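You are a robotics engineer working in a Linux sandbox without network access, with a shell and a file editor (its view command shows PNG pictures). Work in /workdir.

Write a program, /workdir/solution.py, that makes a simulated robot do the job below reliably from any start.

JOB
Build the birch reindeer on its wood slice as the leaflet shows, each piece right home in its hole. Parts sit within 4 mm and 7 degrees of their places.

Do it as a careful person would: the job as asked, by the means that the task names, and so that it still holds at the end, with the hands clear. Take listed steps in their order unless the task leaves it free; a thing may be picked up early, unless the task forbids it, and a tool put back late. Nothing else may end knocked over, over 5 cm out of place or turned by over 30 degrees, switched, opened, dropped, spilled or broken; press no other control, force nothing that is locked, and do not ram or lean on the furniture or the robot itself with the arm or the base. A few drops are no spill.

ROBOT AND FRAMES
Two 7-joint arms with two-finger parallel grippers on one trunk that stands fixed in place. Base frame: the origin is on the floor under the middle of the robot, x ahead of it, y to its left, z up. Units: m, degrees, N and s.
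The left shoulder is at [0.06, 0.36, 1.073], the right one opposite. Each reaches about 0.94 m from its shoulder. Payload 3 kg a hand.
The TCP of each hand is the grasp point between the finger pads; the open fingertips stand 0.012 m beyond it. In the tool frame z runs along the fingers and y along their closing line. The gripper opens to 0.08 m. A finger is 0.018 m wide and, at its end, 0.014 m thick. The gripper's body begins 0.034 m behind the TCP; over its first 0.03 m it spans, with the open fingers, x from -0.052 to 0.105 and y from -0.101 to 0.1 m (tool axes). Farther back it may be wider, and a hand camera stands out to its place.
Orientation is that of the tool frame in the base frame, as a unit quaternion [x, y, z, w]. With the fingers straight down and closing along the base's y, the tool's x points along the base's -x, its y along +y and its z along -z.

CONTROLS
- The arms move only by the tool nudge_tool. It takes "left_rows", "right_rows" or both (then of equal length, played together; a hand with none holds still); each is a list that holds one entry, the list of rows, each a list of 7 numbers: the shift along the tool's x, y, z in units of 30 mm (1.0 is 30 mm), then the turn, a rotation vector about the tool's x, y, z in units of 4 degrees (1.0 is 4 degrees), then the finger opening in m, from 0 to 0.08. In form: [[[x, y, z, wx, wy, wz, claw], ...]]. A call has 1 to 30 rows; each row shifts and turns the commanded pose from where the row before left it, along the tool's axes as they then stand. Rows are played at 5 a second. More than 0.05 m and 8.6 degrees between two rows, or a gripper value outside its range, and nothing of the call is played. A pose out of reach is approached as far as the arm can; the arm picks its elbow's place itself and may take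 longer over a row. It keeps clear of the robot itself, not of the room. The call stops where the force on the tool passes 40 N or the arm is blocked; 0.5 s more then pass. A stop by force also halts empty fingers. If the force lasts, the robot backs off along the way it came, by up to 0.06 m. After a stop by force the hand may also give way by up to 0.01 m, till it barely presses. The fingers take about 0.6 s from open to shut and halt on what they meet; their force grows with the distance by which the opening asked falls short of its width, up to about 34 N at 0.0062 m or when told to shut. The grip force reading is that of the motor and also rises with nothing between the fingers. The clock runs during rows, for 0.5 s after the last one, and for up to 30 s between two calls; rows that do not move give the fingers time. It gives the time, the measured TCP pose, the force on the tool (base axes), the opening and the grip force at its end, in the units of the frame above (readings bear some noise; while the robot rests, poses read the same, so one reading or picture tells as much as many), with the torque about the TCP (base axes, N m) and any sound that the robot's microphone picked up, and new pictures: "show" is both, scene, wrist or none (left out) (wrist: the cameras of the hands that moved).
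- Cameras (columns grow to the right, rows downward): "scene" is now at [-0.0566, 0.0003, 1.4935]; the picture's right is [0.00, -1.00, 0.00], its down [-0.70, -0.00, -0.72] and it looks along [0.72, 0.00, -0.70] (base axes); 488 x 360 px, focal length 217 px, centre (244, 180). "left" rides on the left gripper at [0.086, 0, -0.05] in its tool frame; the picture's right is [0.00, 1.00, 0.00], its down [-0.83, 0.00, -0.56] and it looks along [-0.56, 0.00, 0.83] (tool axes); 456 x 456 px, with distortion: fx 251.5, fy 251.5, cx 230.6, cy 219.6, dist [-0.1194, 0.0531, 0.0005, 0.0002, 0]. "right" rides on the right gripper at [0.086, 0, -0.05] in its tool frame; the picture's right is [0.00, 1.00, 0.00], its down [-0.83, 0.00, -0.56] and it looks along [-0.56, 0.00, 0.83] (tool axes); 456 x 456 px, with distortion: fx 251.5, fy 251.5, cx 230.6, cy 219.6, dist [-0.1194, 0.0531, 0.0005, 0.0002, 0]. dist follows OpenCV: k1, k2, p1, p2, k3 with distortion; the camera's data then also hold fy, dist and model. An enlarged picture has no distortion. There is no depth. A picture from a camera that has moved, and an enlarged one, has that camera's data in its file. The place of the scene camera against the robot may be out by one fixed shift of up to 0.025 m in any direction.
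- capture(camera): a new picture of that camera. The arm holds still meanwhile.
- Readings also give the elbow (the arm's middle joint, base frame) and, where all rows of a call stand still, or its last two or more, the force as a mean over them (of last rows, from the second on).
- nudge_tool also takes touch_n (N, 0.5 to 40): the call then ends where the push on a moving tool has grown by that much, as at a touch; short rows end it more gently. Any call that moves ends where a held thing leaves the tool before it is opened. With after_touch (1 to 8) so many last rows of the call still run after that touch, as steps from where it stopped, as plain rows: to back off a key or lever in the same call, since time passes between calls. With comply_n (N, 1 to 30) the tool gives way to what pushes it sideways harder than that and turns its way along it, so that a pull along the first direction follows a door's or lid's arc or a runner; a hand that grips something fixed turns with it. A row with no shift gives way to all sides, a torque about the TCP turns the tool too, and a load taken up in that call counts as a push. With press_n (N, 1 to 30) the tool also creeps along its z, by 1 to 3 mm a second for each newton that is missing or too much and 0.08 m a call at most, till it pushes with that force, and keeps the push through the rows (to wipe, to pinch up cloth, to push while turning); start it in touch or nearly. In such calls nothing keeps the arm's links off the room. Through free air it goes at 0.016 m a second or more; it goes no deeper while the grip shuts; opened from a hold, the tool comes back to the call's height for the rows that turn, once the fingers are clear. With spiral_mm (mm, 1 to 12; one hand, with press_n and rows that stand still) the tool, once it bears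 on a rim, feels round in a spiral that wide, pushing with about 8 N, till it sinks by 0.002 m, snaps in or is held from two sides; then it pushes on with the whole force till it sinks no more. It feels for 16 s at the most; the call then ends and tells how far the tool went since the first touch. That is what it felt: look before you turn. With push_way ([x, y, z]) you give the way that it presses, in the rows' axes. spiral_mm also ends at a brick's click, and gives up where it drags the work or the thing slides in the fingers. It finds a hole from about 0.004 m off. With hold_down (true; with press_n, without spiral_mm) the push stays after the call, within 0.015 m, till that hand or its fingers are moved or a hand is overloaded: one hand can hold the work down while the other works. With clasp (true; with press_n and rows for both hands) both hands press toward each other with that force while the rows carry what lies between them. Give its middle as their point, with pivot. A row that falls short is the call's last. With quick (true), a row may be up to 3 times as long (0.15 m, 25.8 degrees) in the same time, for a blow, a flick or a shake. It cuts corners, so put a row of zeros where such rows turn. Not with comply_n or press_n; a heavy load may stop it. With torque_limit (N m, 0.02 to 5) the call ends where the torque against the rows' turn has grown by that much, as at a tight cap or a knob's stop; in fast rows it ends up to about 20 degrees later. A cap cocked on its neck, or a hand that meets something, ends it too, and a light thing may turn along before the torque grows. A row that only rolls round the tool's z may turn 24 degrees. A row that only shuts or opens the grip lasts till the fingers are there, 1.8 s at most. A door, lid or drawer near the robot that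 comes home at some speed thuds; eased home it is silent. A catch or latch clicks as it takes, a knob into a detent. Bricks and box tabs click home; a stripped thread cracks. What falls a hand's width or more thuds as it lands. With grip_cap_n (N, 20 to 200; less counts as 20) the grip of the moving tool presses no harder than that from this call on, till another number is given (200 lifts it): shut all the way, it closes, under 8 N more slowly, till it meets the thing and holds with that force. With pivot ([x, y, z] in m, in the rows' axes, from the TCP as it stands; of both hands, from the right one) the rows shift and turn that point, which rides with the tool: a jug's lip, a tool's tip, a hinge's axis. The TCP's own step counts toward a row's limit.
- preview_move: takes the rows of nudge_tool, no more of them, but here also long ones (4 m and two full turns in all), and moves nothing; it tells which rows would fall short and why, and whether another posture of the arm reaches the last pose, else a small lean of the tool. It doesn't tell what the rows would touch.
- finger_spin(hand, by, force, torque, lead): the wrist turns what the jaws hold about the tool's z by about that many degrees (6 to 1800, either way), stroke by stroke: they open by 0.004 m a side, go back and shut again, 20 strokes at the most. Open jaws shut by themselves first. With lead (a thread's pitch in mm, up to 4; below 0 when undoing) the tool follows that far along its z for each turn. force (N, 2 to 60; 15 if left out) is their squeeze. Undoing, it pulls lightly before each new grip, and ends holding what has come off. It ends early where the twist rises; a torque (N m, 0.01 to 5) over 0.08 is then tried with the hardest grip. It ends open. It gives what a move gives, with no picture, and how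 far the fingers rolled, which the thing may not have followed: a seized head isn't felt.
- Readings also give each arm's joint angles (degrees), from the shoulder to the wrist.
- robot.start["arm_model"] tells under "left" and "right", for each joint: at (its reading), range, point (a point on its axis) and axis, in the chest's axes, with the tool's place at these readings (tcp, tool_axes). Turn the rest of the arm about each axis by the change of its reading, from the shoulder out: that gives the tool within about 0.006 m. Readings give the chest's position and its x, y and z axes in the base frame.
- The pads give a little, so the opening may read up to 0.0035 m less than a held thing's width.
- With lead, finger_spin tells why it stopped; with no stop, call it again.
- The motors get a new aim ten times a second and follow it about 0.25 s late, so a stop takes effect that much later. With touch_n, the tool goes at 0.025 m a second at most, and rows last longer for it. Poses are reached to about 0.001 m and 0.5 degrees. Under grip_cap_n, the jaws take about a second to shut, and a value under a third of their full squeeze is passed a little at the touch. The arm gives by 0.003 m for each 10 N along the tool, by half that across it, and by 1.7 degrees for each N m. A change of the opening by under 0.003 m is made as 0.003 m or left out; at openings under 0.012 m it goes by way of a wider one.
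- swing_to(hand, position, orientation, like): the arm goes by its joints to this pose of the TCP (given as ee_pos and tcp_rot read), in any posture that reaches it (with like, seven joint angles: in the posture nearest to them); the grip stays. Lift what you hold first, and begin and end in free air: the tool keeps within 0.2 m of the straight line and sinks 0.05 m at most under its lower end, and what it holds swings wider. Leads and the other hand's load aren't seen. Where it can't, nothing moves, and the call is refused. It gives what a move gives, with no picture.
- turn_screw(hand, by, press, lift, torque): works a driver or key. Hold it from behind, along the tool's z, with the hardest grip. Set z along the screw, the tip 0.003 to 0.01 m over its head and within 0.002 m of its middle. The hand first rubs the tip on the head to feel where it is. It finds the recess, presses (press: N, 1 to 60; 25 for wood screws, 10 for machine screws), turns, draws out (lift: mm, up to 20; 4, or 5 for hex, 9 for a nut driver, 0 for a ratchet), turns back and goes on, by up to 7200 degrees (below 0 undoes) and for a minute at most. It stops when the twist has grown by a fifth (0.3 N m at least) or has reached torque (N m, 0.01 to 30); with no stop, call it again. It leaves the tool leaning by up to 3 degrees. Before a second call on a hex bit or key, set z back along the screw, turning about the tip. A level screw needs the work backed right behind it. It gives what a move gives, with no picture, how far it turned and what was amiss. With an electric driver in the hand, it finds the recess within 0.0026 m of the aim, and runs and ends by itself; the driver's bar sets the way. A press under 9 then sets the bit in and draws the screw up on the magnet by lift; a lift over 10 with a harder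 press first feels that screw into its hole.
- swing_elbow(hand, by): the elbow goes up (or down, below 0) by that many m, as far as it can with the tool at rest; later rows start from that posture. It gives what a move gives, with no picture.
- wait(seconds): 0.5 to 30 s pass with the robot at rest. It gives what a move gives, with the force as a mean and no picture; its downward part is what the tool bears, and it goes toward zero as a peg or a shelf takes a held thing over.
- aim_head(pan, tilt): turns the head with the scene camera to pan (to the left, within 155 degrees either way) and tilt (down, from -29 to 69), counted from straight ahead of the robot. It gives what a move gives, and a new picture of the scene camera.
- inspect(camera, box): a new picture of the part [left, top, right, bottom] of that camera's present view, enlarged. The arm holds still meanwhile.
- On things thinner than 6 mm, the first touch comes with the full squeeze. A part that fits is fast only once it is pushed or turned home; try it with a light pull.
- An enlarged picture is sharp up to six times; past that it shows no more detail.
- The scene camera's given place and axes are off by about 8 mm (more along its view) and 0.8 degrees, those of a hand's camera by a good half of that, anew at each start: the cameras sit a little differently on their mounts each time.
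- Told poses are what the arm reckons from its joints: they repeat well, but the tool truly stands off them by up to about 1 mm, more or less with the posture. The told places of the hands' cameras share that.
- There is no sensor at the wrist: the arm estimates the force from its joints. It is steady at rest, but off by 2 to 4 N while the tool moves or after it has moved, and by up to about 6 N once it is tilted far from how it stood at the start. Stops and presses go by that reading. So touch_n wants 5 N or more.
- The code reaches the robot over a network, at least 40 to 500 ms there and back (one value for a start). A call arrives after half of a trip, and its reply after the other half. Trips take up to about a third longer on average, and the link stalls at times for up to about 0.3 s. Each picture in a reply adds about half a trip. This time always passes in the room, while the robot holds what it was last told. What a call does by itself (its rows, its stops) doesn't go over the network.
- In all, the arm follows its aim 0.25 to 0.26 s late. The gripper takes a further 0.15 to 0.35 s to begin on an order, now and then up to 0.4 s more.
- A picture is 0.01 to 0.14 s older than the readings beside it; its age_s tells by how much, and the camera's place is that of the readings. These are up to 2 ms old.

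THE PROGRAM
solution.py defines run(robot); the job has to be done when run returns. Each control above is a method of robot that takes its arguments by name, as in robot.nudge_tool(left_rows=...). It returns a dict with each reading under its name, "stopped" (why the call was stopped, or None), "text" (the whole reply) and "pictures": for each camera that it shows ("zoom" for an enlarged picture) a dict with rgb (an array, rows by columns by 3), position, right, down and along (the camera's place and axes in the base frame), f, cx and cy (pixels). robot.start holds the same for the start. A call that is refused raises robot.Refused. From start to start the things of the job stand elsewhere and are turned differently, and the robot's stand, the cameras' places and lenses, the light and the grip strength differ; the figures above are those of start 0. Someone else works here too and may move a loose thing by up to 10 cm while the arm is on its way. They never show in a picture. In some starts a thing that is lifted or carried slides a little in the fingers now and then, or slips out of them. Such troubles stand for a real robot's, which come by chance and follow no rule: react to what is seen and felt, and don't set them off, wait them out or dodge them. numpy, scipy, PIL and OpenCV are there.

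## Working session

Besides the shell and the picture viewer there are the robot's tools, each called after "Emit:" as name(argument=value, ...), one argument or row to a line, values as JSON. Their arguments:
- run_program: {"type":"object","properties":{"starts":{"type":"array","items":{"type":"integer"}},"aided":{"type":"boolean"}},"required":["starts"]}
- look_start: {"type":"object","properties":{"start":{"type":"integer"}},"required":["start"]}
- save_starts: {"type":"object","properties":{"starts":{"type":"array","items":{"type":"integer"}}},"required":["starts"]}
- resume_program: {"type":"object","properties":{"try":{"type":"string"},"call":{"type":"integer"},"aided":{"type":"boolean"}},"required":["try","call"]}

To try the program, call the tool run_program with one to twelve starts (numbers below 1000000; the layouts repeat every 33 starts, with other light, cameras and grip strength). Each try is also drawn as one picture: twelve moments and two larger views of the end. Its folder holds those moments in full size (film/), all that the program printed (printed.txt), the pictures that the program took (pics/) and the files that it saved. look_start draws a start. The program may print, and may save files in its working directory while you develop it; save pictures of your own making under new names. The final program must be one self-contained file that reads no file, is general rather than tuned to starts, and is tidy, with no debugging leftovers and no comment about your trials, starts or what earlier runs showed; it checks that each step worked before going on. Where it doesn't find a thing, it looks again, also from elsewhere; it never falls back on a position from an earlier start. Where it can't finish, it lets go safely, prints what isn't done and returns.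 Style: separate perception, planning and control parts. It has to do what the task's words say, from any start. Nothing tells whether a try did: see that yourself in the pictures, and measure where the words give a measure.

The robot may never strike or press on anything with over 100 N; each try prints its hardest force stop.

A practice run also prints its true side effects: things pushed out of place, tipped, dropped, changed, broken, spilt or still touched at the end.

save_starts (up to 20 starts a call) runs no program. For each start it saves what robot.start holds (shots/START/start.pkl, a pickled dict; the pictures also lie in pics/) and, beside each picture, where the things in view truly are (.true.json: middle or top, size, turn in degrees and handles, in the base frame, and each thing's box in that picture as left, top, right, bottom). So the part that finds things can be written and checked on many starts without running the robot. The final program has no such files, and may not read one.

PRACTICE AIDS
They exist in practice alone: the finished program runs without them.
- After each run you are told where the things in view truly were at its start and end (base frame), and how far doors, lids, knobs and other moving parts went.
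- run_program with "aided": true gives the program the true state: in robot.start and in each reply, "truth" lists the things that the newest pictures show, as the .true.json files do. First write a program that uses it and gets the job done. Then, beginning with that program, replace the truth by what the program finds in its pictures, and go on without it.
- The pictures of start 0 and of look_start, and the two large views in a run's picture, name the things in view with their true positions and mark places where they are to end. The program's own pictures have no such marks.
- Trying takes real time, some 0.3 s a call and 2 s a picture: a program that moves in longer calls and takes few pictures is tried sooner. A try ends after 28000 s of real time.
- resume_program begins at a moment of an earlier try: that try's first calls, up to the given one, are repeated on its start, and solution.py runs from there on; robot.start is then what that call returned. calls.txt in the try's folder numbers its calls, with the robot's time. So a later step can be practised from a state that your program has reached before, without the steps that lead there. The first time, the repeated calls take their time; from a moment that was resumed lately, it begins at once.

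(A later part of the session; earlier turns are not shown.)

```bash
cd /workdir && cat src/40_planning*
```

```text
# ======================================================================================
# Planning
# ======================================================================================

APPROACH = 60 * MM          # a hand comes to a part, and leaves it, straight along its fingers from this far
SHORT_OF_HOME = 1.0 * MM    # how far above its place a part is let go
ARM_RADIUS = 0.06
ARM_MARGIN = 0.015          # its shape and its posture are known less well than the hand's
EASY_RANGE = np.radians([(-90, -99, -50, 42, -180, -20, -180), (80, 99, 50, 180, 180, 180, 180)])      # elbow up and out
LONGEST_SWING = np.array([35, 35, 35, 45, 70, 50, 110])     # of each joint at one go
ATTITUDES = np.array([turn(apply(turn(Z, towards), X), lean) @ turn(Z, spin) @ DOWN
                      for lean in range(0, 81, 20) for towards in range(0, 360 if lean else 1, 30)
                      for spin in range(0, 360, 30)])


class Arm:
    """Kinematics of one arm, from the robot's own description of it. Joint angles are in radians here."""

    def __init__(self, model, chest):
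        self.zero = np.radians(model["at"])
        self.limits = np.radians(model["range"]).T
        self.points = apply(chest, model["point"])
        self.axes = unit(np.array(model["axis"]) @ chest[:3, :3].T)
        self.tool = chest @ frame(Rotation.from_matrix(np.array(model["tool_axes"]).T).as_matrix(), model["tcp"])
        self.shoulder = self.points[0]

    def forward(self, q):
        """Tool poses, joint points and joint axes for rows of joint angles."""
        poses = np.tile(np.eye(4), (len(q), 1, 1))
        rotation, position = poses[:, :3, :3].copy(), np.zeros((len(q), 3))
        points, axes = np.zeros((2, len(q), 7, 3))
        for j, (point, axis) in enumerate(zip(self.points, self.axes)):
            points[:, j], axes[:, j] = rotation @ point + position, rotation @ axis
            angle, k = (q[:, j] - self.zero[j])[:, None, None], np.cross(np.eye(3), axis)
            rotation = rotation @ (np.eye(3) + np.sin(angle) * k + (1 - np.cos(angle)) * (k @ k))
            position = points[:, j] - rotation @ point
        poses[:, :3, :3], poses[:, :3, 3] = rotation, position
        return poses @ self.tool, points, axes

    def solve(self, goals, seed=None):
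        """Elbow-up joint angles for tool poses, and how strained each posture is: inf where there is none."""
        goals = np.asarray(goals)
        reach = goals[:, :3, 3] - 0.207 * goals[:, :3, 2] - self.shoulder
        q = np.tile(np.radians([0, 30, 0, 95, 0, 55, -45]), (len(goals), 1))
        q[:, 0] = np.arctan2(reach[:, 1], reach[:, 0]) * np.sign(self.axes[0, 2])
        q = q if seed is None else np.broadcast_to(seed, q.shape).copy()
        low, high = np.clip(EASY_RANGE, *self.limits)
        low[6], high[6] = -np.inf, np.inf
        miss, busy = np.ones(len(goals)), np.flatnonzero(np.linalg.norm(reach, axis=1) < 0.81)
        for k in range(30):
            if len(busy):
                step, miss[busy] = self.improve(goals[busy], q[busy], 0.5 if k < 8 else 0.0)
                q[busy] = np.clip(q[busy] + step, low, high)
                busy = busy[(miss[busy] > 0.2 * MM) | (k < 8)]
        middle = self.limits[:, 6].mean()
        q[:, 6] = (q[:, 6] - middle + np.pi) % (2 * np.pi) - np.pi + middle
        _, _, _, elbow, roll, bend, spin = np.degrees(q).T
        spare = np.degrees(self.limits[1, 6] - middle) - np.abs(spin - np.degrees(middle))
        strain = (2 * ramp(elbow, 70, 42) ** 2 + 2 * ramp(elbow, 140, 170) + 0.5 * (roll / 90) ** 2
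                  + ramp(bend, 20, -20) ** 2 * 1.5 + 2 * ramp(spare, 45, 12) ** 2)
        return q, np.where((miss < 1 * MM) & (spare > 12) & (np.abs(roll) < 150), strain, np.inf)

    def improve(self, goals, q, ease):
        """A step towards the goals that also eases the rolls of upper arm and forearm, and the miss before it."""
        poses, points, axes = self.forward(q)
        turning = Rotation.from_matrix(goals[:, :3, :3] @ poses[:, :3, :3].transpose(0, 2, 1)).as_rotvec()
        error = np.concatenate([goals[:, :3, 3] - poses[:, :3, 3], 0.2 * turning], 1)
        slopes = np.concatenate([np.cross(axes, poses[:, None, :3, 3] - points), 0.2 * axes], 2)
        drift = -ease * q * [0, 0, 1, 0, 0.15, 0, 0]
        wanted = error[..., None] - slopes.transpose(0, 2, 1) @ drift[..., None]
        step = drift + (slopes @ np.linalg.solve(slopes.transpose(0, 2, 1) @ slopes + 1e-4 * np.eye(6), wanted))[..., 0]
        return step / np.maximum(1, np.abs(step).max(1, keepdims=True) / 0.5), np.linalg.norm(error, axis=1)

    def spines(self, q):
        """For rows of joint angles, points along the middle of forearm and wrist, and of the bulge on their inner side."""
        poses, points, axes = self.forward(q)
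        elbow, wrist, hand = points[:, 3], points[:, 4], points[:, 6]
        forearm = [wrist + f * (elbow - wrist) for f in np.linspace(0, 1, 7)]
        bulge = [point - 0.065 * np.sign(self.shoulder[1]) * axes[:, 5] for point in forearm[:3]]
        return np.stack(forearm + bulge + [(wrist + hand) / 2, hand - 0.03 * poses[:, :3, 2]], 1)


@dataclass(eq=False)
class Hand:
    """What is known of one hand at present."""
    name: str
    arm: Arm
    lens: tuple                     # its camera's focal length, centre and picture width
    mount: np.ndarray
    tool: np.ndarray = None
    joints: np.ndarray = None
    opening: float = FULLY_OPEN
    load: Thing = None              # what it holds, in the tool frame
    origin: Thing = None            # how that stood before it was taken up

    @property
    def held(self):
        return self.load.at(self.tool)

    @property
    def grip(self):
        return Grip(inverse(self.load.pose), round(self.opening + 2 * MM, 3))

    @property
    def load_leeway(self):
        rolled = self.load.kind in PINS and self.origin.pose[2, 2] < 0.9
        return (ROLLED_LEEWAY if rolled else LOAD_LEEWAY).about(self.tool)

    @property
    def hulls(self):
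        return gripper_hulls(round(self.opening, 3)) + ([Hull(self.load.solids, 8 * MM)] if self.load else [])

    def solids(self, tool):
        return [s.at(tool) for s in finger_solids(self.opening) + PALM + CAMERA_HOUSING[:1]]

    def surface(self, tool, joints):
        """Points all over the hand, its load and the forearm."""
        shell = ball(ARM_RADIUS / MM).surface(35 * MM)
        return np.concatenate([apply(tool, hull.points) for hull in self.hulls]
                              + [shell + point for point in self.arm.spines(joints[None])[0]])

    def outlook(self, tool):
        """The view that its camera would have, without a picture."""
        focal, centre, width = self.lens
        return View(np.empty((width, width, 0)), focal, centre, tool, self.mount, self.solids(tool)[:-1])


@dataclass
class World:
    """What is known of the table at present."""
    left: Hand
    right: Hand
    table: float = TABLE_GUESS
    extent: np.ndarray = field(default_factory=lambda: np.array(WORKSPACE).T)   # the corners of where the kit lay at first
    slice: Thing = None
    built: dict = field(default_factory=dict)       # the things in their seats
    loose: list = field(default_factory=list)
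    clutter: np.ndarray = field(default_factory=lambda: np.zeros((0, 3)))
    foreign: np.ndarray = field(default_factory=lambda: np.zeros((0, 3)))      # clutter known not to be of the kit
    refuted: list = field(default_factory=list)     # things that a close look did not find where a wide one had
    shunned: list = field(default_factory=list)     # tool poses at which something went wrong

    @property
    def hands(self):
        return self.left, self.right

    def other(self, hand):
        return self.right if hand is self.left else self.left

    @property
    def reindeer(self):
        return ([self.slice] if self.slice else []) + list(self.built.values())

    def things(self, without=()):
        return [t for t in self.reindeer + self.loose if t not in without]

    def within(self, points, margin):
        return ((points[:, :2] > self.extent[0] - margin) & (points[:, :2] < self.extent[1] + margin)).all(1)

    def on_table(self, points):
        return bool(self.within(points, 5 * MM).all())

    def on_slice(self, part):
        return np.linalg.norm((part.position - self.slice.position)[:2]) < SLICE.solids[0].radius

    def ground_under(self, part):
        return self.slice.position[2] if self.on_slice(part) else self.table

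    def survey(self, views):
        """What wide views show of the places that the kit's parts can have got to."""
        taken = cKDTree(self.foreign[:, :2])
        return Survey(views, self.table, lambda points: self.within(points, 0.1) & (taken.query(points[:, :2])[0] > 5 * MM))

    def blockers(self, without=()):
        """All that may stand in a camera's way, but for the hands."""
        top = box((0, -2000, -50), (2000, 2000, 0)).at(shift(z=self.table))
        return [top] + [s for t in self.things(without) for s in t.solids]

    def riding_on(self, thing):
        """A built thing, and all that moves with it."""
        if thing.kind is HEAD:
            return [thing] + [t for seat, t in self.built.items() if seat.parent is HEAD]
        return [thing] + [t for t in self.reindeer if t is not thing and thing.kind in (SLICE, BODY)]

    def bears(self, seat):
        """Whether what carries a seat is there."""
        return all(any(t.kind is kind for t in self.reindeer) for kind in (seat.parent, *seat.guides) if kind is not seat.kind)

    def move_together(self, things, pose):
        """Moves things as one, so that the first has this pose."""
        change = pose @ inverse(things[0].pose)
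        for thing in things:
            thing.pose = change @ thing.pose

    def place_of(self, seat):
        parent = next(t for t in self.reindeer if t.kind is seat.parent)
        return Thing(seat.kind, parent.pose @ seat.pose)

    def settled_in(self, seat):
        """Where a part is expected once it has been let go in its seat."""
        return Thing(seat.kind, self.place_of(seat).pose @ seat.sag)

    def guides(self, seat):
        return [t for t in self.reindeer if t.kind in seat.guides]

    def site(self, seat, hand):
        """Points around the mouth of a seat, and of the part that a hand brings to it."""
        points = np.concatenate([t.points for t in self.guides(seat)])
        return np.concatenate([points[np.linalg.norm(points - self.place_of(seat).mouth, axis=1) < 55 * MM], hand.held.points])


class Space:
    """The room that the hands have to move in."""

    def __init__(self, world, without=(), extra=()):
        self.table, self.shunned = world.table, world.shunned
        self.points = np.concatenate([world.clutter, *[t.points for t in world.things(without)], *extra])
        self.tree = cKDTree(self.points)

    def room(self, hulls, tool, spine, enough):
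        """How clear a hand and its forearm are of the table, and of all else."""
        lowest = min((hull.points @ tool[2, :3]).min() for hull in hulls) + tool[2, 3]
        berth = ARM_RADIUS + ARM_MARGIN
        arm = self.tree.query(spine, distance_upper_bound=berth + enough)[0].min() - berth
        return (min(lowest, spine[:, 2].min() - ARM_RADIUS) - self.table,
                min(arm, room_around(hulls, (self.points - tool[:3, 3]) @ tool[:3, :3], enough)))

    def around(self, point):
        """The same, for hands that stay close to a point; quicker to ask."""
        part = copy.copy(self)
        part.points = self.points[np.linalg.norm(self.points - point, axis=1) < 0.3]
        return part


def space_of(world, hand, without=()):
    """The room that one hand has while the other stays where it is."""
    other = world.other(hand)
    return Space(world, without, [other.surface(other.tool, other.joints)])


def tightness(room, ample):
    return 4 * max(0.0, 1 - room / ample) ** 3 if room > 0.7 * MM else np.inf


# ---------- routes ----------

def raised(hand, tool, joints, level):
    """The tool lifted till all that it carries is above a level, and drawn in if the arm needs that."""
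    lowest = min(apply(tool, hull.points)[:, 2].min() for hull in hand.hulls)
    inward = unit((hand.arm.shoulder - tool[:3, 3]) * (1, 1, 0))
    poses = [moved(tool, max(0.0, level - lowest) * Z + pull * inward) for pull in (0, 0.02, 0.05, 0.09)]
    q, strain = hand.arm.solve(poses, joints)
    first = np.argmax(np.isfinite(strain))
    return poses[first], q[first]


@dataclass
class Route:
    """Tool poses on the way up, tool poses with their joint angles across, and tool poses on the way down."""
    up: list
    across: list
    down: list


def steps_aside(tool):
    """Offsets by which a hand may get out from under something before it rises; the first is none."""
    level = [apply(turn(Z, heading(-tool[:3, 2]) + angle), X) for angle in (0, 60, -60, 120, -120, 180)]
    return [0 * Z] + [length * way for length in (0.05, 0.1) for way in (-tool[:3, 2], *level)]


def polyline(corners, stride):
    return [pose for a, b in zip(corners, corners[1:]) if gap(a, b)[0] > 0.1 * MM for pose in line(a, b, stride)]


def plan_route(world, hand, goal, floor):
    """The way of a hand to a goal, as low over a floor as there is room."""
    arm, hulls, space, stride = hand.arm, hand.hulls, space_of(world, hand), (25 if hand.load else 42) * MM
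    (goal_joints,), (strain,) = arm.solve([goal])
    if not np.isfinite(strain):
        raise NoRoute(f"the {hand.name} hand cannot reach where it has to go")

    def rooms(poses, q):
        return (min(space.room(hulls, pose, spine, 30 * MM)) for pose, spine in zip(poses, arm.spines(q)))

    def ascent(end, joints, offsets, level, needed):
        """The corners of a way from an end of the route up to a level, and the joint angles there. Offsets
        that lead to no free way are struck off, as they would not for a higher level either."""
        needed = min(needed, next(rooms([end], joints[None])) - 1 * MM)
        while offsets:
            foot = moved(end, offsets[0])
            top, top_joints = raised(hand, foot, joints, level)
            poses = polyline([end, foot, top], 15 * MM) + [top]
            q, strain = arm.solve(poses, joints)
            if (np.isfinite(strain).all() or not offsets[0].any()) and all(room >= needed for room in rooms(poses, q)):
                return [end, foot, top], top_joints
            del offsets[0]
        return None, None

    levels = ([0.0] if gap(hand.tool, goal)[0] < 0.1 else []) + list(world.table + np.arange(floor, 0.42, 0.04))
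    for wide, narrow in ((25 * MM, 8 * MM), (10 * MM, 2 * MM)):
        exits, entries = steps_aside(hand.tool), steps_aside(goal)
        for level in levels:
            (up, qa), (down, qb) = (ascent(hand.tool, hand.joints, exits, level, narrow),
                                    ascent(goal, goal_joints, entries, level, narrow))
            if not (up and down):
< truncated lines 308-400 >
...r choice in choices:
                k, giver = choice[giver][k], world.other(giver)
                transfer.passes.append(grips[k])
            best = min(best, transfer, key=lambda t: t.cost)
    if best.cost > 8 and kind is not ANTLER:
        for spot in (spot for rest in kind.firm_rests for spot in free_spots(world, space, kind, rest)[:8]):
            there = {hand: costs(plan_stands(space, hand, spot, grips)) for hand in world.hands}
            rest = min((there[hand] + dislike + puts[hand]).min() for hand in world.hands)
            _, transfer = cheapest({hand: 4 + there[hand] + rest for hand in world.hands})
            transfer.stopover = spot.pose
            best = min(best, transfer, key=lambda t: t.cost)
    return best


def plan_rescue(world, part):
    """A way to get a part out of a tight spot: any hold on it, and a roomy place to lay it as it lies now; a pin
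    that stands on its ball is left leaning, to fall over. Failing that, a log may be pushed."""
    space, best = Space(world, [part]), Transfer(np.inf)
    grips = rough_grips(part) + (usable_grips(part.kind) if part.kind in LOGS else [])
    tip_over = turn(Y, 30 * part.on_its_ball)
    spots = free_spots(world, space, part.kind, tip_over @ frame(part.pose[:3, :3]))[:8]
    for hand in world.hands if grips else ():
        picks = plan_stands(space, hand, part, grips)
        for k in np.argsort(costs(picks) + [grip.cost for grip in grips])[:4]:
            for spot in spots:
                cost = 15 + picks[k].cost + grips[k].cost + plan_stands(space, hand, spot, [grips[k]])[0].cost
                if cost < best.cost:
                    best = Transfer(cost, hand, grips[k], picks[k].tool, stopover=spot.pose)
    return min(best, plan_push(world, part), key=lambda t: t.cost) if best.cost > 25 and part.kind in LOGS else best


def plan_push(world, part):
    """A way to push a log that no hand can take, along the table to where one can."""
    space, grips, best = Space(world, [part]), usable_grips(part.kind), Transfer(np.inf)
    for way in (sign * unit(axis * (1, 1, 0)) for axis in part.pose[:3, :3].T if abs(axis[2]) < 0.3 for sign in (1, -1)):
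        pushers = pushing_grips(part, way)
        starts = {hand: plan_stands(space, hand, part, pushers) for hand in world.hands}
        for distance in np.arange(20, 81, 12) * MM:
            there = part.at(shift(*distance * way))
            if not world.on_table(there.points) or space.tree.query(there.points)[0].min() < 5 * MM:
                break
            totals = {hand: costs(starts[hand]) + costs(plan_stands(space, hand, there, pushers)) for hand in world.hands}
            hand = min(totals, key=lambda h: totals[h].min())
            k, cost = totals[hand].argmin(), 20 + totals[hand].min()
            if cost < best.cost:
                cost += min((costs(plan_stands(space, h, there, grips)) + [g.cost for g in grips]).min() for h in world.hands)
            if cost < best.cost:
                best = Transfer(cost, hand, pushers[k], starts[hand][k].tool, push=distance * way)
    return best


def plan_fetch(world, seat):
    """The loose part to bring to a seat next, and how: one that has fallen onto the slice, or else the easiest."""
    parts = [part for part in world.loose if part.kind is seat.kind]
    plans = [(part, plan_transfer(world, part, world.place_of(seat))) for part in list(filter(world.on_slice, parts)) or parts]
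    if all(transfer.cost > 25 for _, transfer in plans):
        plans += [(part, plan_rescue(world, part)) for part, _ in plans]
    return min(plans, key=lambda plan: plan[1].cost, default=(None, Transfer(np.inf)))


def plan_facing(world):
    """The slice's holes let the reindeer face either way. Gives the slice's pose for the way that is easier
    to build, and the parts that will be hemmed in when their turn comes."""
    def forecast(pose):
        trial, effort, hemmed_in = replace(world, slice=Thing(SLICE, pose), built={}, loose=list(world.loose)), 0.0, []
        for seat in SEATS:
            if seat.kind is not LEG:
                plans = [(plan_transfer(trial, t, trial.place_of(seat)).cost, t) for t in trial.loose if t.kind is seat.kind]
                cost, part = min(plans, key=lambda plan: plan[0], default=(0.0, None))
                trial.loose = [t for t in trial.loose if t is not part and t.kind is not LEG]
                effort += min(cost, 50)
                hemmed_in += [part] if cost > 25 and seat.kind is not ANTLER else []
            trial.built[seat] = trial.place_of(seat)
        return effort, pose, hemmed_in

    return min(forecast(world.slice.pose), forecast(world.slice.pose @ turn(Z, 180)), key=lambda f: f[0])[1:]


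def plan_put_down(world, hand):
    """The pose in which a hand can leave what it holds: back where it was, at rest on a free spot of the table,
    or else just over one, as it lies in the fingers."""
    kind, space = hand.load.kind, space_of(world, hand)
    hand_low = min(apply(DOWN, hull.points)[:, 2].min() for hull in hand.hulls)
    over = shift(z=apply(DOWN, hand.load.points)[:, 2].min() - hand_low + SKIM)
    resting = (spot for rest in kind.firm_rests for spot in free_spots(world, space, kind, rest))
    as_held = (spot.at(over) for yaw in (0, 90, 180, 270)
               for spot in free_spots(world, space, kind, frame((turn(Z, yaw) @ DOWN @ hand.load.pose)[:3, :3])))
    for spot in itertools.chain([] if kind in PINS else [hand.origin], resting, as_held):
        if plan_stands(space, hand, spot, [hand.grip])[0].cost < 6:
            return spot.pose
    raise Trouble(f"there is no place to put the {kind.name} down")


def free_spots(world, space, kind, rest):
    """Places on the table where a part can be put down, roomy ones within easy reach of both arms first."""
    rest = moved(rest, -apply(rest, kind.points)[:, 2].min() * Z)
    marks, spots = spread(kind.points, 60), []
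    for x, y in itertools.product(*(np.arange(low + 0.015, high, 0.02) for low, high in world.extent.T)):
        for yaw in range(0, 360 if abs(rest[2, 2]) < 0.99 or not kind.spins else 1, 45):
            pose = shift(x, y, world.table) @ turn(Z, yaw) @ rest
            room = space.tree.query(apply(pose, marks), distance_upper_bound=45 * MM)[0].min()
            if room > 15 * MM and world.on_table(apply(pose, marks)):
                spots.append((np.hypot(x - 0.55, y) - 6 * min(room, 45 * MM), pose))
    chosen = []
    for _, pose in sorted(spots, key=lambda s: s[0]):
        if len(chosen) < 24 and all(gap(pose, c.pose)[0] > 0.05 or gap(pose, c.pose)[1] > 60 for c in chosen):
            chosen.append(Thing(kind, pose))
    return chosen


def plan_meeting(world, giver, grip):
    """A pose for the giving hand in free air, over the table if that can be, at which the other can take its load
    by a grip."""
    taker, space = world.other(giver), Space(world)
    relative = giver.load.pose @ grip.pose
    places = [shift(x, y, world.table + z) for x in (0.5, 0.57, 0.64) for y in (-0.08, 0.08, 0.2) for z in (0.22, 0.32)]
    tools = np.concatenate([place @ ATTITUDES for place in places])
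    tools = tools[(tools @ relative)[:, 2, 2] < 0.2]
    (q, strain), (their_q, their_strain) = giver.arm.solve(tools), taker.arm.solve(tools @ relative)
    strain += their_strain + 3 * (tools[:, 2, 3] - world.table) + 2 * (tools[:, 0, 3] < world.extent[0, 0] + 0.02)
    for k in np.argsort(strain)[:np.isfinite(strain).sum()]:
        own, theirs = giver.arm.spines(q[[k]])[0], taker.arm.spines(their_q[[k]])[0]
        apart = np.linalg.norm(own[:, None] - theirs, axis=-1).min()
        if (apart > 3 * ARM_RADIUS and min(space.room(giver.hulls, tools[k], own, 0.05)) > 0.04
                and min(space.room(taker.hulls, tools[k] @ relative, theirs, 0.05)) > 0.04):
            return tools[k]
    raise Trouble(f"the hands cannot meet to pass the {giver.load.kind.name}")


# ---------- where to look from ----------

def plan_outlooks(world, hand, target, distances, room, spins=1, lowest=10):
    """Free tool poses from which a hand's camera looks at a point, with their costs: the easiest for each
    direction of view, so many degrees above the level at least, and each of so many ranges of the camera's roll."""
    sights = [CAMERA_MOUNT[:3, 3] + d * apply(turn(Y, -angle), Z) for d in distances for angle in (12, 30, 48)]
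    tools = np.concatenate([shift(*target) @ ATTITUDES @ shift(*-sight) for sight in sights])
    tools = tools[tools[:, 2, 3] > world.table + 0.11]
    q, cost = hand.arm.solve(tools)
    outward = (tools @ CAMERA_MOUNT)[:, :3, 3] - target
    distance = np.linalg.norm(outward, axis=1)
    cost += 5 * distance + 0.7 * (1 + tools[:, 2, 2])
    slope, bearing = np.arcsin(outward[:, 2] / distance), np.arctan2(outward[:, 1], outward[:, 0])
    roll = np.arctan2(tools[:, 1, 0], tools[:, 0, 0]) % (2 * np.pi)
    bins = np.c_[slope // 0.35, bearing * np.cos(slope // 0.35 * 0.35) // 0.45, roll * spins // (2 * np.pi)]
    space, hulls, found, tries = space_of(world, hand), hand.hulls, {}, collections.Counter()
    for k in np.argsort(cost)[:np.isfinite(cost).sum()]:
        key = tuple(bins[k])
        if key not in found and tries[key] < 5 and slope[k] > np.radians(lowest):
            tries[key] += 1
            if min(space.room(hulls, tools[k], hand.arm.spines(q[[k]])[0], room)) >= room:
                found[key] = Stand(cost[k], tools[k])
    return list(found.values())


def survey_stations(world, hand):
    """Tool poses from which a hand's camera looks down on its half of the table, from near and from far."""
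    stations = {"left": [(0.60, 0.44, 0, 12), (0.60, 0.24, 0, 12), (0.80, 0.44, -150, 16), (0.80, 0.24, 180, 16),
                         (0.80, 0.05, 180, 22)],
                "right": [(0.60, -0.33, 0, 12), (0.60, -0.14, 0, 12), (0.59, 0.04, 0, 8), (0.80, -0.14, 180, 16),
                          (0.80, -0.33, 150, 16)]}
    return [shift(x, y, world.table + 0.39) @ turn(Z, yaw) @ turn(Y, lean) @ DOWN @ shift(*-CAMERA_MOUNT[:3, 3])
            for x, y, yaw, lean in stations[hand.name]]


def parking(world, hand):
    return shift(0.5, 1.4 * hand.arm.shoulder[1], world.table + 0.32) @ DOWN


def is_parked(world, hand):
    return gap(hand.tool, parking(world, hand))[0] < 0.02


def varied(stands, count):
    """So many tool poses, easy ones, that are turned as differently as can be."""
    chosen = [min(stands, key=lambda s: s.cost).tool] if stands else []
    while len(chosen) < min(count, len(stands)):
        chosen.append(max(stands, key=lambda s: min(gap(s.tool, c)[1] for c in chosen) - 12 * s.cost).tool)
    return chosen


def plan_review(world, hand):
    """Two tool poses from which a hand's camera sees the reindeer's parts best between them."""
    middle, parts = joined(world.reindeer).points.mean(0), world.reindeer[-7:]
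    middle[2] = (world.table + max(t.points[:, 2].max() for t in parts)) / 2
    stands = plan_outlooks(world, hand, middle, (0.3, 0.36), 50 * MM, lowest=25)
    chosen = []

    def doubt(stand):
        views = [hand.outlook(s.tool) for s in chosen + [stand]]
        return 0.3 * stand.cost + np.mean([uncertainty([EdgeFinder(v, world.blockers([t])) for v in views], t,
                                                       STANDING_LEEWAY if t.kind is SLICE else SEATED_LEEWAY.about(t.pose),
                                                       t.position) for t in parts]) / (0.2 * MM)

    while len(chosen) < min(2, len(stands)):
        chosen.append(min((s for s in stands if not any(s is c for c in chosen)), key=doubt))
    return [stand.tool for stand in chosen]


def plan_side_looks(world, hand, tool):
    """Roomy tool poses beside and above one that waits over a part, the lowest first."""
    poses = [moved(tool @ shift(y=side * (40 + rise / 2) * MM), rise * MM * Z) for rise in (30, 70, 120) for side in (1, -1)]
    space, hulls, (q, strain) = space_of(world, hand), hand.hulls, hand.arm.solve(poses)
    return [pose for pose, spine, cost in zip(poses, hand.arm.spines(q), strain)
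            if np.isfinite(cost) and min(space.room(hulls, pose, spine, 20 * MM)) >= 20 * MM]


def plan_study(world, part):
    """The hand that has the easier look at a part, and two tool poses from which it sees it."""
    options = {hand: plan_outlooks(world, hand, part.position, (0.2, 0.28), 40 * MM, lowest=45) for hand in world.hands}
    hand = max(options, key=lambda h: len(options[h]))
    return hand, varied(options[hand], 2)


def plan_peek(world, hand, seat, gate):
    """A tool pose a little before the gate of a seat, from which its own camera sees best where the seat is."""
    place, guides = world.place_of(seat), world.guides(seat)
    way, guide, blockers = place.pose[:3, 2], joined(guides), world.blockers(guides)
    sideways = gate[:3, 1]
    offsets = [back * MM * way + side * MM * sideways + ahead * MM * np.cross(way, sideways)
               for back in ((22, 34) if seat.kind in PEGS else (14, 30))
               for side, ahead in ((0, 0), (25, 0), (-25, 0), (55, 0), (-55, 0), (0, 25), (0, -25))]
    space, hulls, best = space_of(world, hand), hand.hulls, Stand(np.inf, moved(gate, offsets[0]))
    q, strain = hand.arm.solve([moved(gate, offset) for offset in offsets])
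    for offset, spine, cost in zip(offsets, hand.arm.spines(q), strain):
        tool, over = moved(gate, offset), moved(gate, (offset @ way) * way)
        room = min(min(space.room(hulls, pose, spine, 12 * MM)) for pose in line(over, tool, 10 * MM))
        finder = EdgeFinder(hand.outlook(tool), blockers + hand.load.at(tool).solids)
        doubt = uncertainty([finder], guide, GUIDE_LEEWAY, place.mouth)
        cost = 0.3 * cost + tightness(room - 2 * MM, 10 * MM) + doubt / (0.2 * MM) + np.linalg.norm(offset) / (40 * MM)
        if cost < best.cost:
            best = Stand(cost, tool)
    return best.tool


def plan_witness(world, holder, guides, earlier):
    """Poses from which the other hand's camera adds to what the holder's own and earlier views show of its load,
    and also sees some guides; the best first."""
    witness, held, guide = world.other(holder), holder.held, joined(guides) if guides else None
    known = [EdgeFinder(view, world.blockers()) for view in (holder.outlook(holder.tool), *earlier)]
    in_the_way, stands = holder.solids(holder.tool), plan_outlooks(world, witness, held.tip, (0.2, 0.27, 0.36), 60 * MM)
    for stand in stands:
        view = witness.outlook(stand.tool)
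        view.focal, view.centre = view.framing(held.tip, 60 * MM)
        doubt = uncertainty(known + [EdgeFinder(view, world.blockers() + in_the_way)], held, holder.load_leeway, held.tip)
        if guide:
            finder = EdgeFinder(view, world.blockers(guides) + in_the_way + held.solids)
            doubt += 0.25 * uncertainty([finder], guide, ARMS_LEEWAY, held.tip)
        stand.cost = 0.4 * stand.cost + doubt / (0.15 * MM)
    return [stand.tool for stand in sorted(stands, key=lambda s: s.cost)]
```

```bash
cd /workdir && sed -n 305,402p src/40_planning.py
```

```text
            (up, qa), (down, qb) = (ascent(hand.tool, hand.joints, exits, level, narrow),
                                    ascent(goal, goal_joints, entries, level, narrow))
            if not (up and down):
                break
            swings = int((np.degrees(np.abs(qb - qa)) / LONGEST_SWING).max()) + 1
            q = np.linspace(qa, qb, 14 * swings + 1)
            poses = arm.forward(q)[0]
            if all(room >= wide for room in rooms(poses, q)):
                across = list(zip([*poses[14:-1:14], down[-1]], q[14::14]))
                return Route(polyline(up, stride), across, polyline(down[::-1], stride))
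    raise NoRoute(f"there is no free way for the {hand.name} hand")


# ---------- where to take and to put a part ----------

@dataclass
class Stand:
    """A tool pose for one grip on a part at a given place."""
    cost: float
    tool: np.ndarray = None


def plan_stands(space, hand, part, grips, seated=False):
    """For each grip, the best tool pose to take a loose part, or to let a part go in its seat."""
    kind, arm, space = part.kind, hand.arm, space.around(part.position)
    way = part.pose[:3, 2] if seated else Z
    pose, ample = (moved(part.pose, SHORT_OF_HOME * way), 5 * MM) if seated else (part.pose, 14 * MM)
    tools = np.array([pose @ kind.symmetries @ grip.pose for grip in grips]).reshape(-1, 4, 4)
    q, strain = np.zeros((len(tools), 7)), np.where(tools[:, 2, 2] < 0.2, 0.0, np.inf)
    lift = shift(*way * (kind.entry + 20 * MM))
    for step, poses in enumerate((tools, tools @ shift(z=-APPROACH), lift @ tools)):
        open_ = np.isfinite(strain)
        q[open_], more = arm.solve(poses[open_], q[open_] if step else None)
        strain[open_] = np.maximum(strain[open_], more + 0.4 * (1 + poses[open_, 2, 2]))
        spines = spines if step else arm.spines(q)
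    for failed in space.shunned:
        strain += 2 * (np.abs((tools - failed)[:, :3] * (1, 1, 1, 10)).max((1, 2)) < 0.15)
    stands = []
    for grip, members in zip(grips, np.arange(len(tools)).reshape(-1, len(kind.symmetries))):
        best = Stand(np.inf)
        for k in members[np.argsort(strain[members])]:
            if strain[k] >= best.cost - 0.05:
                break
            cost, worst = strain[k], np.array([ample, ample])
            for offset in (0 * Z, -0.015 * tools[k, :3, 2], -0.04 * tools[k, :3, 2], 0.015 * way, lift[:3, 3]):
                if cost < best.cost:
                    room = space.room(gripper_hulls(grip.opening), moved(tools[k], offset), spines[k] + offset, ample)
                    worst = np.minimum(worst, room)
                    cost = strain[k] + tightness(worst[0], 6 * MM) + tightness(worst[1], ample)
            if cost < best.cost:
                best = Stand(cost, tools[k])
        stands.append(best)
    return stands


def costs(stands):
    return np.array([stand.cost for stand in stands])


@dataclass
class Transfer:
    """How a part gets into the hand that will put it in: by passing it on, or by way of a stop on the table."""
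    cost: float
    hand: Hand = None
    grip: Grip = None
    tool: np.ndarray = None
    passes: list = field(default_factory=list)      # the grips of the hands that take it over, in turn
    stopover: np.ndarray = None
    push: np.ndarray = None                         # if set, the part is not taken up but pushed by this offset


def plan_transfer(world, part, place):
    """The cheapest way to bring a loose part to its place."""
    kind, space = part.kind, Space(world, [part])
    grips = usable_grips(kind)
    dislike = np.array([grip.cost for grip in grips])
    picks = {hand: plan_stands(space, hand, part, grips) for hand in world.hands}
    puts = {hand: costs(plan_stands(space, hand, place, grips, True)) for hand in world.hands}

    def cheapest(onward):
        """The best transfer, given for each hand what it costs to go on from each grip."""
        totals = {hand: costs(picks[hand]) + dislike + onward[hand] for hand in world.hands}
        hand = min(totals, key=lambda h: totals[h].min())
        k = totals[hand].argmin()
        return k, Transfer(totals[hand][k], hand, grips[k], picks[hand][k].tool)

    _, best = cheapest(puts)
    if best.cost > 6 and not kind.spins:
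        onward, choices = puts, []
        for _ in range(2):
            options = {hand: 5 + passing_costs(kind) + dislike + onward[world.other(hand)] for hand in world.hands}
            onward = {hand: options[hand].min(1) for hand in world.hands}
            choices.insert(0, {hand: options[hand].argmin(1) for hand in world.hands})
            k, transfer = cheapest(onward)
            giver = transfer.hand
            for choice in choices:
                k, giver = choice[giver][k], world.other(giver)
                transfer.passes.append(grips[k])
```

```bash
cd /workdir && cat src/60_job.py | head -300
```

```text
# ======================================================================================
# The job
# ======================================================================================

GATE = 2 * MM               # how far before its hole a part is lined up
LEAST_SUPPORT = 0.42        # below this a sighting is not believed
GROPING = [(0, 0), (0, 0), (0, 1.2), (0, -1.2), (1.2, 0), (-1.2, 0)]       # the aim in mm after so many misses


class Builder:
    """Carries out the leaflet's steps, checks each, and starts over from what it sees when one goes wrong."""

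    def __init__(self, robot):
        self.rig = Rig(robot)
        self.world = World(*self.rig.hands)
        self.prepared = self.approved = False

    @property
    def open_seats(self):
        return [seat for seat in SEATS if seat not in self.world.built]

    @property
    def holder(self):
        return next((hand for hand in self.world.hands if hand.load), None)

    def work(self):
        setbacks = collections.Counter()
        while not self.approved and sum(setbacks.values()) < 36 and max(setbacks.values(), default=0) < 12:
            try:
                if not self.prepared:
                    self.prepare()
                elif setbacks:
                    self.take_stock(setbacks[len(self.world.built)])
                if not (self.world.built or self.holder):
                    self.lay_out()
                while self.open_seats:
                    self.add(self.open_seats[0])
                self.approve()
            except Trouble as trouble:
                print(f"Setback: {trouble}.")
                setbacks[len(self.world.built)] += 1

    def wind_up(self):
        """Lets go safely, draws the hands back and tells how things stand."""
        for hand in sorted(self.world.hands, key=lambda h: bool(h.load)):
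            try:
                if hand.load:
                    self.put_down(hand)
                self.park(hand)
            except Trouble as trouble:
                print(f"Not done: clearing the {hand.name} hand, as {trouble}.")
        if self.approved:
            print("The reindeer is built, and every piece was seen in its place.")
        else:
            print("Not done:", ", ".join(seat.kind.name for seat in self.open_seats) or "the final check")

    # ---------- moving about ----------

    def travel(self, hand, goal, floor=0.11):
        """Goes to a goal, and higher up if the robot refuses the way."""
        for rise in (0, 0.08):
            with contextlib.suppress(Refusal):
                return self.rig.follow(hand, self.clear_way(hand, goal, floor + rise))
        return self.rig.follow(hand, self.clear_way(hand, goal, 0.3))

    def clear_way(self, hand, goal, floor):
        """A route to a goal. The other hand makes way if it has to and is empty."""
        world, other = self.world, self.world.other(hand)
        try:
            return plan_route(world, hand, goal, floor)
        except NoRoute:
            if other.load or is_parked(world, other):
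                raise
        self.rig.follow(other, plan_route(world, other, parking(world, other), floor))
        return plan_route(world, hand, goal, floor)

    def visit(self, hand, goals, floor=0.11):
        """Goes to those of the goals in turn to which there is a free way, and yields at each."""
        for goal in goals:
            with contextlib.suppress(NoRoute):
                self.travel(hand, goal, floor)
                yield hand

    def go_to_any(self, hand, goals):
        """Goes to the first of the goals to which there is a free way, and tells whether there was one."""
        return next(self.visit(hand, goals), None) is not None

    @contextlib.contextmanager
    def trying(self, tool):
        """Notes a tool pose as one to be avoided, if what is done with it goes wrong."""
        try:
            yield
        except Trouble:
            self.world.shunned.append(tool)
            raise

    def park(self, hand, floor=0.11):
        if not hand.load:
            if not is_parked(self.world, hand):
                self.travel(hand, parking(self.world, hand), floor)
            self.rig.set_fingers(hand, FULLY_OPEN)

    def take(self, hand, tool, grip):
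        """Comes in along the fingers and shuts them on a part; backs out again if that does not feel right."""
        before = tool @ shift(z=-APPROACH)
        self.rig.glide(hand, before, 8 * MM)
        try:
            if self.rig.home_in(hand, tool, tool[:3, 3], tool[:3, 2], (8 * MM, 3 * MM), touch_n=12) > 2.2 * MM:
                raise Trouble(f"something keeps the {hand.name} hand from its goal")
            self.rig.set_fingers(hand, 0.0)
            if not max(0.0 if grip.rough else grip.width - 5 * MM, 2 * MM) < hand.opening < grip.width + 2 * MM:
                raise Trouble(f"the fingers shut to {hand.opening / MM:.1f} mm, not to {grip.width / MM:.0f} mm")
        except Trouble:
            self.rig.set_fingers(hand, grip.opening)
            self.rig.glide(hand, before, 8 * MM)
            raise

    def let_go(self, hand, opening):
        hand.load = None
        self.rig.set_fingers(hand, opening)
        if hand.opening < opening - 3 * MM:
            self.rig.play(hand, [self.rig.aim[hand]], rest=4)
        self.rig.glide(hand, self.rig.aim[hand] @ shift(z=-APPROACH), 8 * MM, rest=3)

    # ---------- finding things ----------

    def prepare(self):
        """Finds the slice, tunes both cameras on it, and finds all else."""
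        world = self.world
        views = self.look_over_table()
        survey = world.survey([view for _, view in views])
        found = survey.find({SLICE: 1})
        if not found:
            raise Trouble("the wood slice is not to be seen")
        world.slice, world.clutter = found[0], survey.clutter(found)
        poses = [self.tune_camera(hand) for hand in world.hands]
        world.slice.pose = twisted(poses[0], difference(*poses) / 2)
        world.table = world.slice.position[2] - SLICE.rests[0][2, 3]
        self.find_parts([replace(view, mount=hand.mount) for hand, view in views])
        footprints = np.concatenate([t.points[:, :2] for t in world.things() if t.kind is not ANTLER])
        world.extent = np.array([footprints.min(0), footprints.max(0)])
        self.prepared = True

    def look_over_table(self):
        views, floor = [], TALLEST + 0.02
        for hand in self.world.hands:
            self.park(self.world.other(hand), floor)
            self.rig.set_fingers(hand, FULLY_OPEN)
            for _ in self.visit(hand, survey_stations(self.world, hand), floor):
                views.append((hand, self.rig.wide_picture(hand)))
        return views

    def tune_camera(self, hand):
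        """Learns how a camera sits on its hand from views of the slice, and gives the slice's pose."""
        world = self.world
        self.park(world.other(hand))
        tools = varied(plan_outlooks(world, hand, world.slice.position, (0.18, 0.24), 45 * MM, 6), 6)
        views = [self.rig.close_up(hand, world.slice.points, 15 * MM) for _ in self.visit(hand, tools)]
        pose = world.slice.pose
        for leeway in (UNTUNED_LEEWAY, ARMS_LEEWAY):
            sightings = {view: measure([EdgeFinder(view, [])], SLICE, pose, leeway) for view in views}
            sightings = {view: sighting for view, sighting in sightings.items() if sighting.support > LEAST_SUPPORT}
            if len(sightings) < 4:
                raise Trouble(f"the {hand.name} camera shows the slice too seldom")
            mount, pose, misfit = calibrate(list(sightings), list(sightings.values()))
            views = [replace(view, mount=mount) for view in views]
        if misfit > 0.8 * MM:
            raise Trouble(f"the {hand.name} camera's views of the slice disagree by {misfit / MM:.1f} mm")
        hand.mount = mount
        return pose

    def find_parts(self, views):
        world, survey = self.world, self.world.survey(views)
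        wanted = {kind: kind.count - sum(t.kind is kind for t in world.reindeer) for kind in KINDS}
        world.loose = survey.find(wanted, world.reindeer, world.refuted)
        for part in world.loose:
            if (pose := part.kind.at_rest(part.pose, world.ground_under(part))) is not None:
                part.pose = part.kind.tidied(pose)
        world.clutter = survey.clutter(world.things())
        if not len(world.foreign) and len(world.loose) == sum(wanted.values()):
            world.foreign = world.clutter

    def take_stock(self, failures):
        """After a setback: finds out anew where the reindeer is, what is on it, and where the loose parts are."""
        world = self.world
        if self.holder:
            with contextlib.suppress(NoRoute):
                self.park(world.other(self.holder))
            if failures < 3:
                self.back_away(self.holder)
                self.mend(self.find_reindeer(world.other(self.holder)), 6)
                return
            self.put_down(self.holder)
        views = [view for _, view in self.look_over_table()]
        faults = self.find_reindeer(world.hands[failures % 2], views)
        self.find_parts(views)
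        self.mend(faults, 6)

    def back_away(self, hand):
        """Takes a loaded hand up and towards its shoulder, out of the other camera's way."""
        inward = unit((hand.arm.shoulder - self.world.slice.position) * (1, 1, 0))
        spot = self.world.slice.position + 0.16 * inward + 0.2 * Z
        self.go_to_any(hand, [frame(attitude[:3, :3], spot) for attitude in (hand.tool, DOWN)])

    def find_reindeer(self, hand, wide_views=()):
        world = self.world
        self.park(world.other(hand))
        self.rig.set_fingers(hand, FULLY_OPEN)
        if not wide_views:
            tools = varied(plan_outlooks(world, hand, world.slice.position, (0.4,), 80 * MM, lowest=50), 3)
            wide_views = [self.rig.wide_picture(hand) for _ in self.visit(hand, tools, 0.2)]
        for found in world.survey(wide_views).find({SLICE: 1}):
            offset = (found.position - world.slice.position) * (1, 1, 0)
            if np.linalg.norm(offset) > 8 * MM:
                world.move_together(world.reindeer, moved(world.slice.pose, offset))
        return self.review(hand)

    def review(self, hand):
        """Looks at the reindeer from two sides and brings the list of its parts up to date. Gives their faults."""
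        world, views, faults = self.world, self.look_at_reindeer(hand), {}
        for seat in self.open_seats:
            seen = self.sight(seat, world.settled_in(seat), views)
            if seen.samples < 40 or seen.support < 0.55:
                break
            world.built[seat] = Thing(seat.kind, seen.pose)
            print(f"The {seat.kind.name} is in its hole after all.")
        hidden_neck = any(seat.kind is HEAD for seat in world.built)
        for seat in [seat for seat in SEATS if seat in world.built and not (seat.kind is NECK and hidden_neck)]:
            faults[seat] = self.check(seat, views) if world.bears(seat) else None
            if faults[seat] is None:
                print(f"The {seat.kind.name} is no longer in its place.")
                del world.built[seat], faults[seat]
        return faults

    def look_at_reindeer(self, hand):
        """Finds where the reindeer stands as a whole, and gives views of it that agree with that."""
        world, views = self.world, []
        for _ in self.visit(hand, plan_review(world, hand)):
            firm = [t for t in world.reindeer if t.kind in (SLICE, LEG, BODY)]
            shown = world.reindeer + [world.place_of(seat) for seat in self.open_seats[:1]]
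            view = self.rig.close_up(hand, np.concatenate([t.points for t in shown]), 20 * MM)
            finder = EdgeFinder(view, world.blockers(firm) + (self.holder.held.solids if self.holder else []))
            base = joined(firm)
            seen = (measure([finder], base.kind, base.pose, GUIDE_LEEWAY) if views
                    else measure_turned([finder], base.kind, base.pose, GUIDE_LEEWAY, base.pose))
            if seen.support > 0.35:
                if not views:
                    world.move_together(world.reindeer, seen.pose)
                views.append(replace(view, tool=world.slice.pose @ inverse(seen.pose) @ view.tool))
        if not views:
            raise Trouble("the slice and what stands on it are not to be seen where they were")
        return views

    def sight(self, seat, part, views):
        """Measures a part that is thought to be in its seat. The head may have turned on its neck."""
        if seat.kind is HEAD:
            finders = [EdgeFinder(view, self.world.blockers(self.world.riding_on(part))) for view in views]
            return measure_turned(finders, HEAD, part.pose, WOBBLE_LEEWAY.about(part.pose), frame(None, part.tip))
        finders = [EdgeFinder(view, self.world.blockers([part])) for view in views]
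        return measure(finders, seat.kind, part.pose, SEATED_LEEWAY.about(part.pose))

    def check(self, seat, views):
        """How far a part stands out of its hole and is turned in it; None if it is not there."""
        world = self.world
        part, place = world.built[seat], world.place_of(seat)
        seen = self.sight(seat, part, views)
        if seen.samples < 25:
            return 0.0, 0.0
        if seen.support < 0.3:
            return None
        world.move_together(world.riding_on(part) if seat.kind is HEAD else [part], seen.pose)
        return (part.tip - place.tip) @ place.pose[:3, 2], heading(part.pose[:3, 0] @ place.pose[:3, :3]) * (not seat.kind.spins)

    def look_closely(self, hand, part):
        return self.rig.close_up(hand, part.points, (20 if part.kind in PINS else 14) * MM)

    def examine(self, hand, part, tool):
        """Measures a loose part from one side and from the tool pose at which the hand then waits."""
        views = [self.look_closely(hand, part)] if self.go_to_any(hand, plan_side_looks(self.world, hand, tool)) else []
        self.travel(hand, tool)
        self.verify(part, views + [self.look_closely(hand, part)])

    def study(self, part):
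        """Measures a loose part from wherever it can be seen."""
        hand, tools = plan_study(self.world, part)
        self.park(self.world.other(hand))
        self.rig.set_fingers(hand, FULLY_OPEN)
        views = [self.look_closely(hand, part) for _ in self.visit(hand, tools)]
        if views:
            self.verify(part, views)

    def verify(self, part, views):
        """Corrects the pose of a loose part by close views of it. It has to be there still in the last."""
        world, kind = self.world, part.kind
        finders = [EdgeFinder(view, world.blockers([part])) for view in views]
        seen = measure_loose(finders, part, world.ground_under(part))
        if seen.support < LEAST_SUPPORT:
            world.refuted.append(part)
```

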